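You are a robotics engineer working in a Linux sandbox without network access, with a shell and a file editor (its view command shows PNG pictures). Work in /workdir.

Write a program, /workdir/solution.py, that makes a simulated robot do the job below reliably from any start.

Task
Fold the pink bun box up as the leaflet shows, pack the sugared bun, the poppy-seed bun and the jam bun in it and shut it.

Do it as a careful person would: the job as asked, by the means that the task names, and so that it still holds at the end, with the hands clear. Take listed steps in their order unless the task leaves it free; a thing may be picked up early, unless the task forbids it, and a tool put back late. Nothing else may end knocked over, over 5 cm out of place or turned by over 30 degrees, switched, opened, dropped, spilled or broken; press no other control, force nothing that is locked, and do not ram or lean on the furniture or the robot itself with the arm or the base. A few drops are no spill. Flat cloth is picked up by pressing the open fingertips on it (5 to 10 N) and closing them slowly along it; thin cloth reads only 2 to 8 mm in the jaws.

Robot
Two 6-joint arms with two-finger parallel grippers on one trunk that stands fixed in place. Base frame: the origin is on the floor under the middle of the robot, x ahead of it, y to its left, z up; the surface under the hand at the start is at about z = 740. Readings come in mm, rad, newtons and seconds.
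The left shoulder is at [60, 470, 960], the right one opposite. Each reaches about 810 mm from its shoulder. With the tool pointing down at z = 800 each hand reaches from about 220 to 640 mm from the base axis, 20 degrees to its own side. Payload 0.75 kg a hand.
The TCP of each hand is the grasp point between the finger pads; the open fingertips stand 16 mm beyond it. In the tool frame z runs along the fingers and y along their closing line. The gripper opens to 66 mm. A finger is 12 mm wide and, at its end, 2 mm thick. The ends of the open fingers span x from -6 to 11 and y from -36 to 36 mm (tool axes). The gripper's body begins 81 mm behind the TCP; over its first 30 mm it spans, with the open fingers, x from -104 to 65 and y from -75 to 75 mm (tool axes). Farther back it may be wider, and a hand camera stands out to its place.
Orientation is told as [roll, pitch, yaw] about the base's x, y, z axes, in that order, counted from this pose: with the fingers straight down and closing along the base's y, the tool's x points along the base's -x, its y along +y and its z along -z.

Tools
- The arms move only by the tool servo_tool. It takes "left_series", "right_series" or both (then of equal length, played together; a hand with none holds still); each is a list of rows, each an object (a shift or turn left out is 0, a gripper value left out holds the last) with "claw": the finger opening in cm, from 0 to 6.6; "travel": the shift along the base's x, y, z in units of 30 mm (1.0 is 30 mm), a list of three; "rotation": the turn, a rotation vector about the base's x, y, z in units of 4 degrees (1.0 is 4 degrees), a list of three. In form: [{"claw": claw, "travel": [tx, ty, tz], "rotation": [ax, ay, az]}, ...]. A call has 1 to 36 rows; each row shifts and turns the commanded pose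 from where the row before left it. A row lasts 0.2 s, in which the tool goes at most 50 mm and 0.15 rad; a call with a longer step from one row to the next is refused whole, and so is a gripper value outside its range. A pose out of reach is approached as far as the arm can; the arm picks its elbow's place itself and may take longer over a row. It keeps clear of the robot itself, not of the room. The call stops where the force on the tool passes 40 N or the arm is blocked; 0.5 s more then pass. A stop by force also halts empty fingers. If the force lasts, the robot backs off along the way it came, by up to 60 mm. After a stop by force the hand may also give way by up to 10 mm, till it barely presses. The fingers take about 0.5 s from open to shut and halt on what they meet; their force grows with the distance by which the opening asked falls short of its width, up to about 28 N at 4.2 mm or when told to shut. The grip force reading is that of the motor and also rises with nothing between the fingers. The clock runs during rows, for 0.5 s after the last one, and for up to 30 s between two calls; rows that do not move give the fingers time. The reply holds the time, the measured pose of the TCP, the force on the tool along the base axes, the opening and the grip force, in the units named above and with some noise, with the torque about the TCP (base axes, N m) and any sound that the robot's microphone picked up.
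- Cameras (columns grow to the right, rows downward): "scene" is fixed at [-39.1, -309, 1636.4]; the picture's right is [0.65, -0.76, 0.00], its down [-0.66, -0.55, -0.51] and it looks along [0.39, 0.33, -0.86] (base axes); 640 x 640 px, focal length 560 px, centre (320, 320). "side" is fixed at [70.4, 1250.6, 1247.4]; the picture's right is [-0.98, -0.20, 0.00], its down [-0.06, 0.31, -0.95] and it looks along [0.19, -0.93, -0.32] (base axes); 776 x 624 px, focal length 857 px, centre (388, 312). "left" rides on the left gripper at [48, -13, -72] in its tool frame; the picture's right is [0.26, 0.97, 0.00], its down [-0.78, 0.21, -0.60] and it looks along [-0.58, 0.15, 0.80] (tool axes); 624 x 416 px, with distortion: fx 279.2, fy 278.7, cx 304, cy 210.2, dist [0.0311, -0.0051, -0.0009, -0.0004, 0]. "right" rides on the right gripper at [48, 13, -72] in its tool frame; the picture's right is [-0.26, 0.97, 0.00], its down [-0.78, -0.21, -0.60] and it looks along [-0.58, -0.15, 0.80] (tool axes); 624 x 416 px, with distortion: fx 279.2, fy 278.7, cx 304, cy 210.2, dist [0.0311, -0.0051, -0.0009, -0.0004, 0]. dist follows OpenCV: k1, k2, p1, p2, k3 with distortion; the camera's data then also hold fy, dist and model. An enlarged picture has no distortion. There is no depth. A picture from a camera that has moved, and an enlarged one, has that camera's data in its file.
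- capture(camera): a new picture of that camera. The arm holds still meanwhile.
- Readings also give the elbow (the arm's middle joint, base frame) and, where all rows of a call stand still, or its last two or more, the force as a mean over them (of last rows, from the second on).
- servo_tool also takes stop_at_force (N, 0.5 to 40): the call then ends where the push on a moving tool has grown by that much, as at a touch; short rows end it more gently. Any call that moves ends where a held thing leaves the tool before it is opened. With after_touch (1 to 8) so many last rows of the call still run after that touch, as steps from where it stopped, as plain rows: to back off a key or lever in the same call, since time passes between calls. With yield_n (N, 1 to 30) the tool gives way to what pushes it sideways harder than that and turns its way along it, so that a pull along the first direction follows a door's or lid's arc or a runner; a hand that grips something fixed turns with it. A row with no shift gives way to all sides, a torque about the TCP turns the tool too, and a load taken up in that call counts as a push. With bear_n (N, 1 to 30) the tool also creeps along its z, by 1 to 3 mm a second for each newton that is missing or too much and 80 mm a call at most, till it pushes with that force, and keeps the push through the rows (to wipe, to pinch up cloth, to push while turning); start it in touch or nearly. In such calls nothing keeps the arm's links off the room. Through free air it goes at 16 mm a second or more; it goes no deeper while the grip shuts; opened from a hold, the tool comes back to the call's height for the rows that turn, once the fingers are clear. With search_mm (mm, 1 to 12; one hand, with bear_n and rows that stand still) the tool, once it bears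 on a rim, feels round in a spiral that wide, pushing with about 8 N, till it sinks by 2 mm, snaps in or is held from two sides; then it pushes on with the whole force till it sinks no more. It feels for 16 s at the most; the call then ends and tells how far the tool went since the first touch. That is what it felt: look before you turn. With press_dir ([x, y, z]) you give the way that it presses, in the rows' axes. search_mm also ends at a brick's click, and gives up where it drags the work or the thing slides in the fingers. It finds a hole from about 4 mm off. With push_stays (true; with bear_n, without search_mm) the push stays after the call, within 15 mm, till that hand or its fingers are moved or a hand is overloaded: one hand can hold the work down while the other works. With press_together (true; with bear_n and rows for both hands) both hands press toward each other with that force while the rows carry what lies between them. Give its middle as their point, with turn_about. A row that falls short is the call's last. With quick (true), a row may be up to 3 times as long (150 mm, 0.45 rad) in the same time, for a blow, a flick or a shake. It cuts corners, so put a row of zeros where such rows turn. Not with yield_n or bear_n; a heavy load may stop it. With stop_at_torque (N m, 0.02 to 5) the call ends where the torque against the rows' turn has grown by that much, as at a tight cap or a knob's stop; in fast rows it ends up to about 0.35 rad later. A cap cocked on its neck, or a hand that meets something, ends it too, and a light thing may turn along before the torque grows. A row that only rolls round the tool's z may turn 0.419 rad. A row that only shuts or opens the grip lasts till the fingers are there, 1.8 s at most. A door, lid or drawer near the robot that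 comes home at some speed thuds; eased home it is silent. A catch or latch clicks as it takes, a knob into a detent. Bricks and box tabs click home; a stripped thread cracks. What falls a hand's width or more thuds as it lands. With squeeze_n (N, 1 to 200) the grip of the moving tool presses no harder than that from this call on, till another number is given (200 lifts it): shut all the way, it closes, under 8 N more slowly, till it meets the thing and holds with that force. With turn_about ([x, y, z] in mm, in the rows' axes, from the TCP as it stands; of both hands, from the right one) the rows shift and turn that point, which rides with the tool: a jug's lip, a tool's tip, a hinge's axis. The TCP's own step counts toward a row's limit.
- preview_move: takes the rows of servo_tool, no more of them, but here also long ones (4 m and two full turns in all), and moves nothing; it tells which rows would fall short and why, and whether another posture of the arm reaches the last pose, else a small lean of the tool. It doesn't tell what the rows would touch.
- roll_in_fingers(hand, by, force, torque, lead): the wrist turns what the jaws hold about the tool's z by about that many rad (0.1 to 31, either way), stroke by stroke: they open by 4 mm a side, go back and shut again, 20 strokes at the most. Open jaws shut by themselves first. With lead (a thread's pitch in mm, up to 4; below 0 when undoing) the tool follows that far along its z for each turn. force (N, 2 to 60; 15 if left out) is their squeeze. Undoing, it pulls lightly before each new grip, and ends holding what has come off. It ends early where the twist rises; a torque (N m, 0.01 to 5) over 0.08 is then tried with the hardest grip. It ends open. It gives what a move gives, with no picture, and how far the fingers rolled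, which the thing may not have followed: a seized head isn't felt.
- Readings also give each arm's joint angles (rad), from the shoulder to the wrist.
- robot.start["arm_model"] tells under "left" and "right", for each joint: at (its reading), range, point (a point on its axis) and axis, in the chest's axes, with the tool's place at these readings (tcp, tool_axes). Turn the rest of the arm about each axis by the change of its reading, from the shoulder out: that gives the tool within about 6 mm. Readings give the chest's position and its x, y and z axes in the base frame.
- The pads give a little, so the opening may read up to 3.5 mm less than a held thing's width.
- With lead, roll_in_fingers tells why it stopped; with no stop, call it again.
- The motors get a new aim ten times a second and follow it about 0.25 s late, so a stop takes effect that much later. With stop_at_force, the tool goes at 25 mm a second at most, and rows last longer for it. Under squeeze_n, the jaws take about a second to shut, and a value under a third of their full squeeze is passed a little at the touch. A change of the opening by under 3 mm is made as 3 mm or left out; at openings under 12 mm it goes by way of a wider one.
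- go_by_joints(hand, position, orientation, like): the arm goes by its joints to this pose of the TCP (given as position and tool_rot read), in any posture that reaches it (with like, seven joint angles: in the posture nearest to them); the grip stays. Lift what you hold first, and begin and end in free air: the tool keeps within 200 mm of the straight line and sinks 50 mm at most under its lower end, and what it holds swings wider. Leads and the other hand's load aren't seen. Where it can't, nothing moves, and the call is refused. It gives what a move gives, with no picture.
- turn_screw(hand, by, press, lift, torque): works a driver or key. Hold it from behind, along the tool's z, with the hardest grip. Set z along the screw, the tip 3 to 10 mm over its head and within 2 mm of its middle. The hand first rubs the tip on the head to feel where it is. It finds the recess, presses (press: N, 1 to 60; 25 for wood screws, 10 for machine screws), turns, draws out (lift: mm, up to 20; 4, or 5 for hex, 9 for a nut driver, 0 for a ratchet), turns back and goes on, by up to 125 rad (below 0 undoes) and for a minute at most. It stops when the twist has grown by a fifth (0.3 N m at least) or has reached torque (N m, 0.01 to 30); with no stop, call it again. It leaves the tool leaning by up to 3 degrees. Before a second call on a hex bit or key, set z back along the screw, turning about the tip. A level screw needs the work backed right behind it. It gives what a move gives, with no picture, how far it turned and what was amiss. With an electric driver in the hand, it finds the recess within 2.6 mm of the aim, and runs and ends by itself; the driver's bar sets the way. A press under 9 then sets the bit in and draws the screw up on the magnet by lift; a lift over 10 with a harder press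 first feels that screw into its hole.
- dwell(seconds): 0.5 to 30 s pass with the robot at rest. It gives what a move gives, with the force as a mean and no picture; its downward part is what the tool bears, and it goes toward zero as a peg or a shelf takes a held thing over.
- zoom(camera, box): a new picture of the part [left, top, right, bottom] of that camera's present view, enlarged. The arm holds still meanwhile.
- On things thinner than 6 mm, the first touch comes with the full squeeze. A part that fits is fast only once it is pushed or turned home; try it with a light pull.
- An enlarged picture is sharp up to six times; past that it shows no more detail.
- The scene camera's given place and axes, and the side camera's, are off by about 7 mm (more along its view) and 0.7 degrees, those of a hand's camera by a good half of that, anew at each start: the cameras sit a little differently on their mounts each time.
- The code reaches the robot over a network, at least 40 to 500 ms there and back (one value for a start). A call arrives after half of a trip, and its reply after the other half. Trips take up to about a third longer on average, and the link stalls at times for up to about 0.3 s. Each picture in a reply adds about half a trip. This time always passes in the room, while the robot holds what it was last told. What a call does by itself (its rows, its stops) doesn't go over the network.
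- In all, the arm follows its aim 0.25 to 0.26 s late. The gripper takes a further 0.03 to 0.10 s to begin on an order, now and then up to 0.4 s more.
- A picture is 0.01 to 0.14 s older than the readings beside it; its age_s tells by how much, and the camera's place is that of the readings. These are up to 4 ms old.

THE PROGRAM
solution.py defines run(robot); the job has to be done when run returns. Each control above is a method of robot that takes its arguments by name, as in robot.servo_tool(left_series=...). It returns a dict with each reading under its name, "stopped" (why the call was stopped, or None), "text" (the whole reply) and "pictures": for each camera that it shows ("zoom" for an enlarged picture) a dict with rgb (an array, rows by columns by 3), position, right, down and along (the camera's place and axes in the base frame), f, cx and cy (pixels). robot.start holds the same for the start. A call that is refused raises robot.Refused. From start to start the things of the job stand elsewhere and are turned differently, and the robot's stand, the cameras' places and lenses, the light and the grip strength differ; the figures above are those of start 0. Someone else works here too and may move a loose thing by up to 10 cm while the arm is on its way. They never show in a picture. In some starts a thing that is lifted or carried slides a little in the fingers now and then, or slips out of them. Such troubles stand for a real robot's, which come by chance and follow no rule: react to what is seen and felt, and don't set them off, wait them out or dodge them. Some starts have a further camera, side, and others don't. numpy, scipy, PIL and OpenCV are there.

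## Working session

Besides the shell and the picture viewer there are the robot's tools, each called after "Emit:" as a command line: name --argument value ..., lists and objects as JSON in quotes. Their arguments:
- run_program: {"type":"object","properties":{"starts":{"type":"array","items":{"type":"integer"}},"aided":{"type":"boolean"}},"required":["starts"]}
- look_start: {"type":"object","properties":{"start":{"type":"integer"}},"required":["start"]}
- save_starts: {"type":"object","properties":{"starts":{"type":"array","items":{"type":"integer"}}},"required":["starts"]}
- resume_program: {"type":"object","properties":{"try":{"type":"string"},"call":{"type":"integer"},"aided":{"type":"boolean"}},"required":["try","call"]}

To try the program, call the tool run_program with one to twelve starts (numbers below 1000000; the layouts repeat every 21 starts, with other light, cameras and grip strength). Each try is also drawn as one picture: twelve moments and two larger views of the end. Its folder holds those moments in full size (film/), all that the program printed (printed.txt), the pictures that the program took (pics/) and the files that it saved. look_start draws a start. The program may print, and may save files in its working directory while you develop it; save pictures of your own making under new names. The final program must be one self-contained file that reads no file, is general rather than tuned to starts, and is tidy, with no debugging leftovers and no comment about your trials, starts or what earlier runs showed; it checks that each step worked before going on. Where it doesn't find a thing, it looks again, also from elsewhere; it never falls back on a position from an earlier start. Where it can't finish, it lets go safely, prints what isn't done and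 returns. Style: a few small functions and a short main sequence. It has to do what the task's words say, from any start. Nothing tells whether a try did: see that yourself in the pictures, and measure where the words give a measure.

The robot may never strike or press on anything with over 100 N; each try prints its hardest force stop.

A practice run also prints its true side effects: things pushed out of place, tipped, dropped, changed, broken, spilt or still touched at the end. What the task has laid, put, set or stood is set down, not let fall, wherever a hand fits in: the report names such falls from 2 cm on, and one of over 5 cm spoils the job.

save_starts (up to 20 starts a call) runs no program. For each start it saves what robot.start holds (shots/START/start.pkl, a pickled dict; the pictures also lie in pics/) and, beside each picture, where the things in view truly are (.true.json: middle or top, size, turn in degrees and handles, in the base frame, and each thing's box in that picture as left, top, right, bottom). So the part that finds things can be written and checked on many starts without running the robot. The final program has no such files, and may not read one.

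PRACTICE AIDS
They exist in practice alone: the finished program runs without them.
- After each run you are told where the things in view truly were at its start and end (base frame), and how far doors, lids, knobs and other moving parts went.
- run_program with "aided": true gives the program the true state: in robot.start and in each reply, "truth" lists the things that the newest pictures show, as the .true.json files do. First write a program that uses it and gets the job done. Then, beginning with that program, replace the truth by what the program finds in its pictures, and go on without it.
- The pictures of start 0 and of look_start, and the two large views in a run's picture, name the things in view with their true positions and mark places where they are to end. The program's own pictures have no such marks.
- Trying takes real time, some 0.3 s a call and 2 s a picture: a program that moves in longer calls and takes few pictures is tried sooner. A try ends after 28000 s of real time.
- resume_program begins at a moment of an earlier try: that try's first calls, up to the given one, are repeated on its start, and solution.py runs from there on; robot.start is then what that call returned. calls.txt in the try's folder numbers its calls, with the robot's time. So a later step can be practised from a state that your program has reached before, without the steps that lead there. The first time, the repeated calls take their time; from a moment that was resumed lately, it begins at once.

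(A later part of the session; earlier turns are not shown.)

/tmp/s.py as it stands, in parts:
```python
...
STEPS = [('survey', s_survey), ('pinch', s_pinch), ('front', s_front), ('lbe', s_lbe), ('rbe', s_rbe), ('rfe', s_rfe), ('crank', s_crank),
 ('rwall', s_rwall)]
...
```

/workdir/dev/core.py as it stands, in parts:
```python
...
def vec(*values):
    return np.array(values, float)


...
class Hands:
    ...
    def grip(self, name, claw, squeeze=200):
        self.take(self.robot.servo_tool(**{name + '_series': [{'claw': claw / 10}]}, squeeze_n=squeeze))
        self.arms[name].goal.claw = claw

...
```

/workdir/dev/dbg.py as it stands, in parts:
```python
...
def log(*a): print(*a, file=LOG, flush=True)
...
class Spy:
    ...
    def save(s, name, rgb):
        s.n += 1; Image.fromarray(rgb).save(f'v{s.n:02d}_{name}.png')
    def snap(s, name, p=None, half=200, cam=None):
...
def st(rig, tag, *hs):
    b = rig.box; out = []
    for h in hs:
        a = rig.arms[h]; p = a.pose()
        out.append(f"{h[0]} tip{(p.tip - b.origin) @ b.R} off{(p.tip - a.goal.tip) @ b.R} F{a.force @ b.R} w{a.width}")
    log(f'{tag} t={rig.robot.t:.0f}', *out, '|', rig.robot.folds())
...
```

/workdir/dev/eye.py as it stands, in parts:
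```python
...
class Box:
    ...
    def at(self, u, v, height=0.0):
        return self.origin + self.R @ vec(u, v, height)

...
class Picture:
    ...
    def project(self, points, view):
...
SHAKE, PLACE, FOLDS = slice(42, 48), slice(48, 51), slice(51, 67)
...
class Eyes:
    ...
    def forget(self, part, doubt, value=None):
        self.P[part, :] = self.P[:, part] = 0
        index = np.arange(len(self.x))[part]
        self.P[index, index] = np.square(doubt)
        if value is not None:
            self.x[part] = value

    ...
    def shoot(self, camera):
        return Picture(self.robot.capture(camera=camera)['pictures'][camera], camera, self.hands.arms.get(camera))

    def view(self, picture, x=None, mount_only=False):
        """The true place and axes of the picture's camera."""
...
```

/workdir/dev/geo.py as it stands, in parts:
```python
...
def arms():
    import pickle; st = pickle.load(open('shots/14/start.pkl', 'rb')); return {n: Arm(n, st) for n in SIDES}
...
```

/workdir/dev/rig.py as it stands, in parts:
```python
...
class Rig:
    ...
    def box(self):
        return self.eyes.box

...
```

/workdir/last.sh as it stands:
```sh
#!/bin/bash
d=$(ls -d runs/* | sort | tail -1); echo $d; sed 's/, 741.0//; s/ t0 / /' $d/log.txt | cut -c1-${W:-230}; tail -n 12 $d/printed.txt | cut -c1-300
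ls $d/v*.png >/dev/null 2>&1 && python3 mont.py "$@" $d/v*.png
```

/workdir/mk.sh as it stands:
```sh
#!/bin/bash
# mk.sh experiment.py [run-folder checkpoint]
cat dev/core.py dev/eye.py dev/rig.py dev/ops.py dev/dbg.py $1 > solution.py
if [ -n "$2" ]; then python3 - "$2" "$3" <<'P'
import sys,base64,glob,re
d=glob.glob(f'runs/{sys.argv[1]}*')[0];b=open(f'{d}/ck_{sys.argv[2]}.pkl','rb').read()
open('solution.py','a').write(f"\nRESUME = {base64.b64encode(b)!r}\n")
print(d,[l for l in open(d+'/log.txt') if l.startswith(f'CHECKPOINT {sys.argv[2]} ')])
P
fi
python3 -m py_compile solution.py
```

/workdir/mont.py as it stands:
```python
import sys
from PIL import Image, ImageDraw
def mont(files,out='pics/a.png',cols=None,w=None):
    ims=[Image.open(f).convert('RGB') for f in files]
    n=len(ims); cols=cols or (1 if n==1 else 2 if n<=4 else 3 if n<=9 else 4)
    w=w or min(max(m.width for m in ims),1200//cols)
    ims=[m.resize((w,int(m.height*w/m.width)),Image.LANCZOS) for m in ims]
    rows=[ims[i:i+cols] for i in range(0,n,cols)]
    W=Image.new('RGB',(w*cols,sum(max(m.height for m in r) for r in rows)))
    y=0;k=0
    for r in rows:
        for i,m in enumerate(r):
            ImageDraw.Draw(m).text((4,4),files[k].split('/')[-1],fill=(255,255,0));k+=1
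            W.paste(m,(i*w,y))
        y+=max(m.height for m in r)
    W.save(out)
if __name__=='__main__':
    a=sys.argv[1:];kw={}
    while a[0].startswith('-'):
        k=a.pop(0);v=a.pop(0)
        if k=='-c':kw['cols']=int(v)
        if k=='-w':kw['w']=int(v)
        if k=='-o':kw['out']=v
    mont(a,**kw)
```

```bash
cd /workdir && ./last.sh | sed 's/front?*=8. //; s/lbe=[89]. //; s/lo=1 //; s/li?*=16//'
```

```text
runs/044_start10
== rwall
back t=425 l tip[  7.6 105.    7.8] off[-7.   1.5 -6.2] F[ 0.1 -0.1  0.1] w1.0 | [354.0, 198.0, 742.0] -4 t1 back=90  rbe=97 rfe?=88 rt?=-1 ri?=13
 0 t=440 r tip[   5.8 -233.5    2.1] off[-2.2 -2.9 -1.5] F[-1.1 -0.8 -0.1] w2.6 | [355.0, 198.0, 743.0] -4 t2 back=90  rbe?=97 rfe?=88 rt=-1 ri=13
 1 t=442 r tip[   7.4 -229.8   14.2] off[-0.6 -3.2 -1.4] F[-2.  -2.6 -0.3] w2.4 | [355.0, 198.0, 743.0] -4 t2 back=90  rbe?=97 rfe?=88 rt=2 ri=21
 2 t=443 r tip[   7.1 -222.7   28.1] off[-0.9 -2.1 -1.5] F[ 0.1 -0.7 -1.5] w2.4 | [355.0, 199.0, 743.0] -4 t2 back=90  rbe?=97 rfe?=88 ro=1 rt=7 ri=28
 3 t=445 r tip[   9.  -206.4   49.9] off[ 1.  -1.8  0.3] F[ 0.3 -0.5 -0.7] w2.4 | [356.0, 198.0, 743.0] -4 t2 back=90  rbe?=97 rfe?=88 ro=6 rt=12 ri=40
 4 t=447 r tip[   8.9 -189.2   55.6] off[ 0.9 -0.6  0. ] F[ 0.8  0.6 -0.1] w2.4 | [356.0, 198.0, 743.0] -4 t2 back?=90  rbe=97 rfe=88 ro=4 rt=13 ri=59
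 5 t=449 r tip[   9.  -183.5    9.8] off[ 1.  -0.3  0.4] F[ 1.5  0.6 -0.6] w13.0 | [356.0, 198.0, 743.0] -4 t2 back?=90  rbe=97 rfe=88 ro=3 rt=11 ri=72
 6 t=451 r tip[   8.3 -177.6   20.3] off[ 0.3 -4.5 -3.2] F[-2.  -4.6 -0.1] w12.8 | [355.0, 200.0, 743.0] -4 t2 back?=90  rbe=97 rfe=88 ro=11 rt=10 ri=69
 7 t=453 r tip[  11.7 -166.    33.8] off[ 3.7 -4.8 -1.6] F[ 0.1 -3.1 -0.5] w12.4 | [358.0, 205.0, 743.0] -4 t1 back?=90  rbe=97 rfe=88 ro=25 rt=10 ri=65
 8 t=455 r tip[  13.6 -149.6   47.8] off[ 5.6 -3.5  2.3] F[-1.2 -4.5  3. ] w12.6 | [359.0, 207.0, 743.0] -4 t1 back?=90  rbe=97 rfe=88 ro=42 rt=12 ri=92
 9 t=456 r tip[  13.8 -126.7   62.3] off[ 5.8  2.4 10.8] F[-1.7 -3.4  5.1] w13.2 | [359.0, 207.0, 743.0] -4 t1 back?=90  rbe=97 rfe=89 ro=65 rt=12 ri=97
 10 t=458 r tip[  13.6 -110.1   65.5] off[ 5.6  3.9 10.3] F[ 0.6 -0.3  4.4] w13.6 | [359.0, 207.0, 743.0] -4 t1 back?=90  rbe=97 rfe=88 ro=80 rt=12 ri=102
 11 t=459 r tip[   7.9 -107.    70.4] off[-0.1  0.3 -1.8] F[ 0.3  0.5 -1.4] w16.4 | [356.0, 203.0, 742.0] -4 t1 back?=90  rbe=97 rfe=89 ro=88 rt=3 ri=60
 12 t=461 r tip[   8.9 -100.1   69.7] off[ 0.9 -2.2  0.1] F[-0.4 -2.2  0.1] w24.0 | [355.0, 203.0, 742.0] -4 t1 back?=90  rbe=97 rfe=90 ro=90 rt=4 ri=70
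 13 t=462 r tip[  8.6 -95.8  62. ] off[0.6 1.  1.8] F[1.  4.3 0.7] w24.0 | [355.0, 202.0, 742.0] -5 t1 back?=90  rbe=97 rfe=90 ro=90 rt=9 ri=98
 14 t=464 r tip[  8.1 -96.7  56.6] off[0.1 0.2 4.7] F[ 0.  -2.1  0.8] w21.4 | [355.0, 202.0, 742.0] -5 t1 back?=90  rbe=97 rfe=89 ro=86 rt=9 ri=117
 15 t=466 r tip[  7.7 -96.8  48.2] off[-0.3  1.6  4.5] F[ 0.8 -0.1  0.7] w17.2 | [354.0, 200.0, 742.0] -5 t1 back?=90  rbe=93 rfe=90 ro=90 rt=9 ri=138
 16 t=467 r tip[  9.9 -96.5  43.2] off[ 1.9  3.1 10.1] F[ -1.6 -10.2   4.4] w14.0 | [355.0, 201.0, 742.0] -4 t1 back?=90  rbe=90 rfe=90 ro=90 rt=23 ri=135
 17 t=470 r tip[ 11.  -96.7  32.8] off[3.  4.  9.3] F[0.9 5.  4. ] w12.0 | [355.0, 202.0, 742.0] -4 t1 back?=90  rbe=90 rfe=90 ro=90 rt=38 ri=131
shut t=472 r tip[ 10.9 -98.1  31.4] off[2.9 2.6 7.9] F[0.4 1.6 4.2] w5.6 | [356.0, 203.0, 742.0] -4 t1 back?=90  rbe=90 rfe=90 ro=90 rt=54 ri=125
push t=474 r tip[ 10.8 -98.2  31.3] off[2.8 2.5 7.7] F[-0.6 -6.2 23.2] w5.6 | [356.0, 203.0, 742.0] -4 t1 back?=90  rbe=90 rfe=90 ro=90 rt=55 ri=124
open t=478 r tip[  8.5 -98.9  29.5] off[0.5 1.8 5.9] F[0.3 2.  1.6] w29.6 | [355.0, 201.0, 742.0] -5 t1 back?=90  rbe=90 rfe=89 ro=89 rt=42 ri=118
TRUE [355.0, 201.0, 742.0] -5 t1 back?=90  rbe=90 rfe=89 ro=89 rt=42 ri=118
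CHECKPOINT rwall 289
```

```bash
cd /workdir && cat > dev/s7.py <<'E'
def s_seat(rig):
    CAM[0] = 'scene'
    side = 'right'; arm = rig.arms[side]
    def probe(tag):
        rig.robot.capture(camera='scene'); st(rig, tag, side)
    rig.eyes.forget(PLACE, vec(1, 1, 1), vec(355, 201, -5))
    rig.robot.snap('open', rig.box.at(28, -98, 5), 30)
    rig.hands.grip(side, 0); probe('shut')
    rig.robot.snap('shut', rig.box.at(28, -98, 5), 30)
    for c in ('left', 'right'):
        pic = rig.eyes.shoot(c); rig.robot.save(c, pic.rgb)
    u, v = pic.project(rig.box.at(28, -100, 3), rig.eyes.view(pic)); log(u, v)
    rig.robot.snap('ltab', rig.box.at(28, 228, 14), 25)
    rig.robot.snap('ltab', rig.box.at(28, 228, 14), 25, 'side')
STEPS += [('seat', s_seat)]
E
cat dev/s5.py dev/s7.py > /tmp/s.py; ./mk.sh /tmp/s.py 044 rwall
```

```text
runs/044_start10 ['CHECKPOINT rwall 289\n']
```

Emit:
resume_program --try "044_start10" --call 289 --aided true

```text
start 10: the program ran to its end; ended at 486 s after 13 calls; force stops 0; side effects: bb box left back ear is still touched; bb box right side is still touched; bb box right inner is still touched; picture: runs/045_start10/film.png
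truly, at the start (base frame, mm): pink bun box middle [320.0, 189.0, 741.0], turned -112.0 degrees; sugared bun middle [425.0, -267.0, 762.0], turned -126.0 degrees; pink bun box inside top [324.0, 188.0, 742.0], turned -112.0 degrees; poppy-seed bun middle [357.0, -216.0, 762.0], turned -57.0 degrees; jam bun middle [289.0, -165.0, 762.0], turned 14.0 degrees; bun platter middle [357.0, -216.0, 745.0], turned 54.0 degrees; pink bun box right inner wall middle [244.0, 1.0, 741.0], turned to 0.0 degrees (shut 90.0, open 0.0); pink bun box right outer wall middle [269.0, 62.0, 741.0], turned to -0.0 degrees (shut 90.0, open 0.0); pink bun box right front ear middle [196.0, 102.0, 741.0], turned to -0.0 degrees (shut 90.0, open 0.0); pink bun box right wall top middle [256.0, 31.0, 741.0], turned to 0.0 degrees (shut 90.0, open 0.0); pink bun box right back ear middle [349.0, 40.0, 741.0], turned to 0.0 degrees (shut 90.0, open 0.0); pink bun box front wall middle [242.0, 221.0, 741.0], turned to 0.0 degrees (shut 90.0, open 0.0); pink bun box right lid wing middle [432.0, 14.0, 741.0], turned to 0.0 degrees (shut 90.0, open 0.0); pink bun box back wall middle [399.0, 157.0, 741.0], turned to -0.0 degrees (shut 90.0, open 0.0); pink bun box lid middle [476.0, 126.0, 741.0], turned to -0.0 degrees (shut 90.0, open 0.0); pink bun box left front ear middle [291.0, 338.0, 741.0], turned to -0.0 degrees (shut 90.0, open 0.0)
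truly, at the end (base frame, mm): pink bun box middle [354.0, 199.0, 742.0], turned -95.0 degrees; sugared bun middle [425.0, -267.0, 762.0], turned -126.0 degrees; pink bun box inside top [358.0, 199.0, 744.0], turned -95.0 degrees; poppy-seed bun middle [357.0, -216.0, 762.0], turned -57.0 degrees; jam bun middle [289.0, -165.0, 762.0], turned 14.0 degrees; pink bun box right inner wall middle [345.0, 98.0, 777.0], turned to 126.0 degrees (shut 90.0, open 0.0); pink bun box right outer wall middle [345.0, 94.0, 774.0], turned to 90.4 degrees (shut 90.0, open 0.0); pink bun box right wall top middle [345.0, 96.0, 806.0], turned to 53.6 degrees (shut 90.0, open 0.0); pink bun box right back ear middle [376.0, 94.0, 773.0], turned to 89.9 degrees (shut 90.0, open 0.0); pink bun box left back ear middle [392.0, 300.0, 773.0], turned to 88.8 degrees (shut 90.0, open 0.0); pink bun box right front ear middle [312.0, 99.0, 773.0], turned to 89.9 degrees (shut 90.0, open 0.0); pink bun box left outer wall middle [365.0, 336.0, 743.0], turned to 0.2 degrees (shut 90.0, open 0.0); pink bun box left front ear middle [307.0, 330.0, 770.0], turned to -0.3 degrees (shut 90.0, open 0.0); pink bun box left wall top middle [368.0, 369.0, 743.0], turned to 0.5 degrees (shut 90.0, open 0.0); pink bun box right lid wing middle [397.0, 74.0, 859.0], turned to -0.1 degrees (shut 90.0, open 0.0); pink bun box left inner wall middle [370.0, 400.0, 751.0], turned to 15.7 degrees (shut 90.0, open 0.0)
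truly, parts that move: pink bun box right inner wall turns from 90 (shut) to 0 (open) degrees: 0 at the start, 0 to 137.6 on the way, 126 at the end; pink bun box right outer wall turns from 90 (shut) to 0 (open) degrees: -0 at the start, -0 to 90.4 on the way, 90.4 at the end; pink bun box right front ear turns from 90 (shut) to 0 (open) degrees: -0 at the start, -0 to 90 on the way, 89.9 at the end; pink bun box right wall top turns from 90 (shut) to 0 (open) degrees: 0 at the start, -1.2 to 55.3 on the way, 53.6 at the end; pink bun box right back ear turns from 90 (shut) to 0 (open) degrees: 0 at the start, 0 to 96.8 on the way, 89.9 at the end; pink bun box front wall turns from 90 (shut) to 0 (open) degrees: 0 at the start, 0 to 83.9 on the way, 83.9 at the end; pink bun box right lid wing turns from 90 (shut) to 0 (open) degrees: 0 at the start, -0.1 to 0.2 on the way, -0.1 at the end; pink bun box back wall turns from 90 (shut) to 0 (open) degrees: -0 at the start, -0 to 92.1 on the way, 90 at the end
```

```bash
cd /workdir && ./last.sh | sed 's/front?*=8. //; s/lbe=[89]. //; s/lo=1 //; s/li?*=16//'
```

```text
runs/045_start10
== seat
shut t=481 r tip[  10.1 -103.    25.1] off[-0.  -0.5  1.5] F[-0.4 -1.3  0.2] w5.6 | [354.0, 199.0, 743.0] -4 t1 back?=90  rbe=90 rfe=90 ro=90 rt?=42 ri=127
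303.7970540596622 138.7151571742068
TRUE [354.0, 199.0, 743.0] -5 t1 back?=90  rbe=90 rfe=90 ro=90 rt=53 ri=126
CHECKPOINT seat 302
```

View /workdir/pics/a.png

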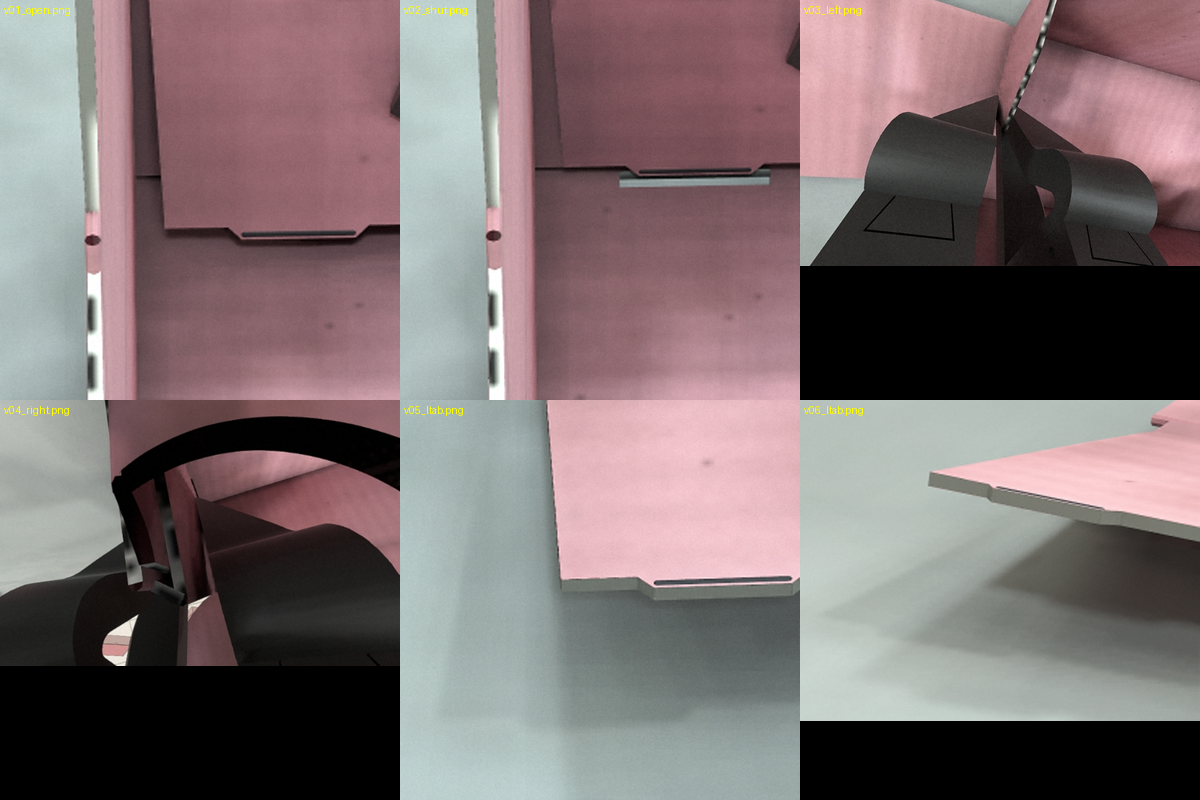

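```bash
cd /workdir && ls && ls dev runs | head -100 && wc dev/*.py && cat mk.sh last.sh
```

```text
__pycache__
dev
last.sh
mk.sh
mont.py
pics
runs
shots
solution.py
start0
dev:
cal.pkl
core.py
d1.py
d2.py
dbg.py
e1.py
e10.py
e2.py
e3.py
e4.py
e5.py
e6.py
e7.py
e8.py
e9.py
eye.py
geo.py
kin0.py
lib0.py
off.py
ops.py
rig.py
s1.py
s2.py
s3.py
s4.py
s5.py
s6.py
s7.py
t1.py
t2.py
t3.py
t4.py
t5.py
t6.py
t7.py
t8.py
vis0.py
x0.py

runs:
002_start0
003_start0
004_start14
005_start14
006_start14
007_start13
007_start14
007_start7
008_start0
009_start14
010_start14
011_start14
012_start14
013_start14
014_start14
015_start14
016_start14
017_start14
018_start10
019_start10
020_start10
021_start10
022_start10
023_start10
024_start10
025_start10
026_start10
027_start10
028_start10
029_start10
030_start10
031_start10
032_start10
033_start10
034_start10
035_start10
036_start10
037_start10
038_start10
039_start10
040_start10
041_start10
042_start10
043_start10
044_start10
045_start10
   285   1587  12721 dev/core.py
    21     51   1228 dev/d1.py
     8     19    429 dev/d2.py
   110    798   6347 dev/dbg.py
     9     24    681 dev/e1.py
    29    287   2010 dev/e10.py
    18     41    903 dev/e2.py
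    22     50   1243 dev/e3.py
    29     89   1585 dev/e4.py
    32     78   2055 dev/e5.py
    29    213   1750 dev/e6.py
    12     39    640 dev/e7.py
    40    390   3043 dev/e8.py
    20    199   1498 dev/e9.py
   324   2210  17278 dev/eye.py
    71    741   4657 dev/geo.py
    16     30    942 dev/kin0.py
    97    330   4848 dev/lib0.py
     3      9    187 dev/off.py
   183   1129   8626 dev/ops.py
   118    590   5286 dev/rig.py
    17     86    785 dev/s1.py
    21    116    983 dev/s2.py
    29    226   1712 dev/s3.py
    12     64    569 dev/s4.py
    44    192   1643 dev/s5.py
    37    271   2153 dev/s6.py
    15     71    693 dev/s7.py
    18     36   1078 dev/t1.py
    21     78   1525 dev/t2.py
    27     82   1715 dev/t3.py
    45     95   2829 dev/t4.py
    17     33    918 dev/t5.py
    16     51    893 dev/t6.py
    26     77   1690 dev/t7.py
     7     22    502 dev/t8.py
    72    133   4818 dev/vis0.py
   104    712   5119 dev/x0.py
  2004  11249 107582 total
#!/bin/bash
# mk.sh experiment.py [run-folder checkpoint]
cat dev/core.py dev/eye.py dev/rig.py dev/ops.py dev/dbg.py $1 > solution.py
if [ -n "$2" ]; then python3 - "$2" "$3" <<'P'
import sys,base64,glob,re
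d=glob.glob(f'runs/{sys.argv[1]}*')[0];b=open(f'{d}/ck_{sys.argv[2]}.pkl','rb').read()
open('solution.py','a').write(f"\nRESUME = {base64.b64encode(b)!r}\n")
print(d,[l for l in open(d+'/log.txt') if l.startswith(f'CHECKPOINT {sys.argv[2]} ')])
P
fi
python3 -m py_compile solution.py
#!/bin/bash
d=$(ls -d runs/* | sort | tail -1); echo $d; sed 's/, 741.0//; s/ t0 / /' $d/log.txt | cut -c1-${W:-230}; tail -n 12 $d/printed.txt | cut -c1-300
ls $d/v*.png >/dev/null 2>&1 && python3 mont.py "$@" $d/v*.png
```

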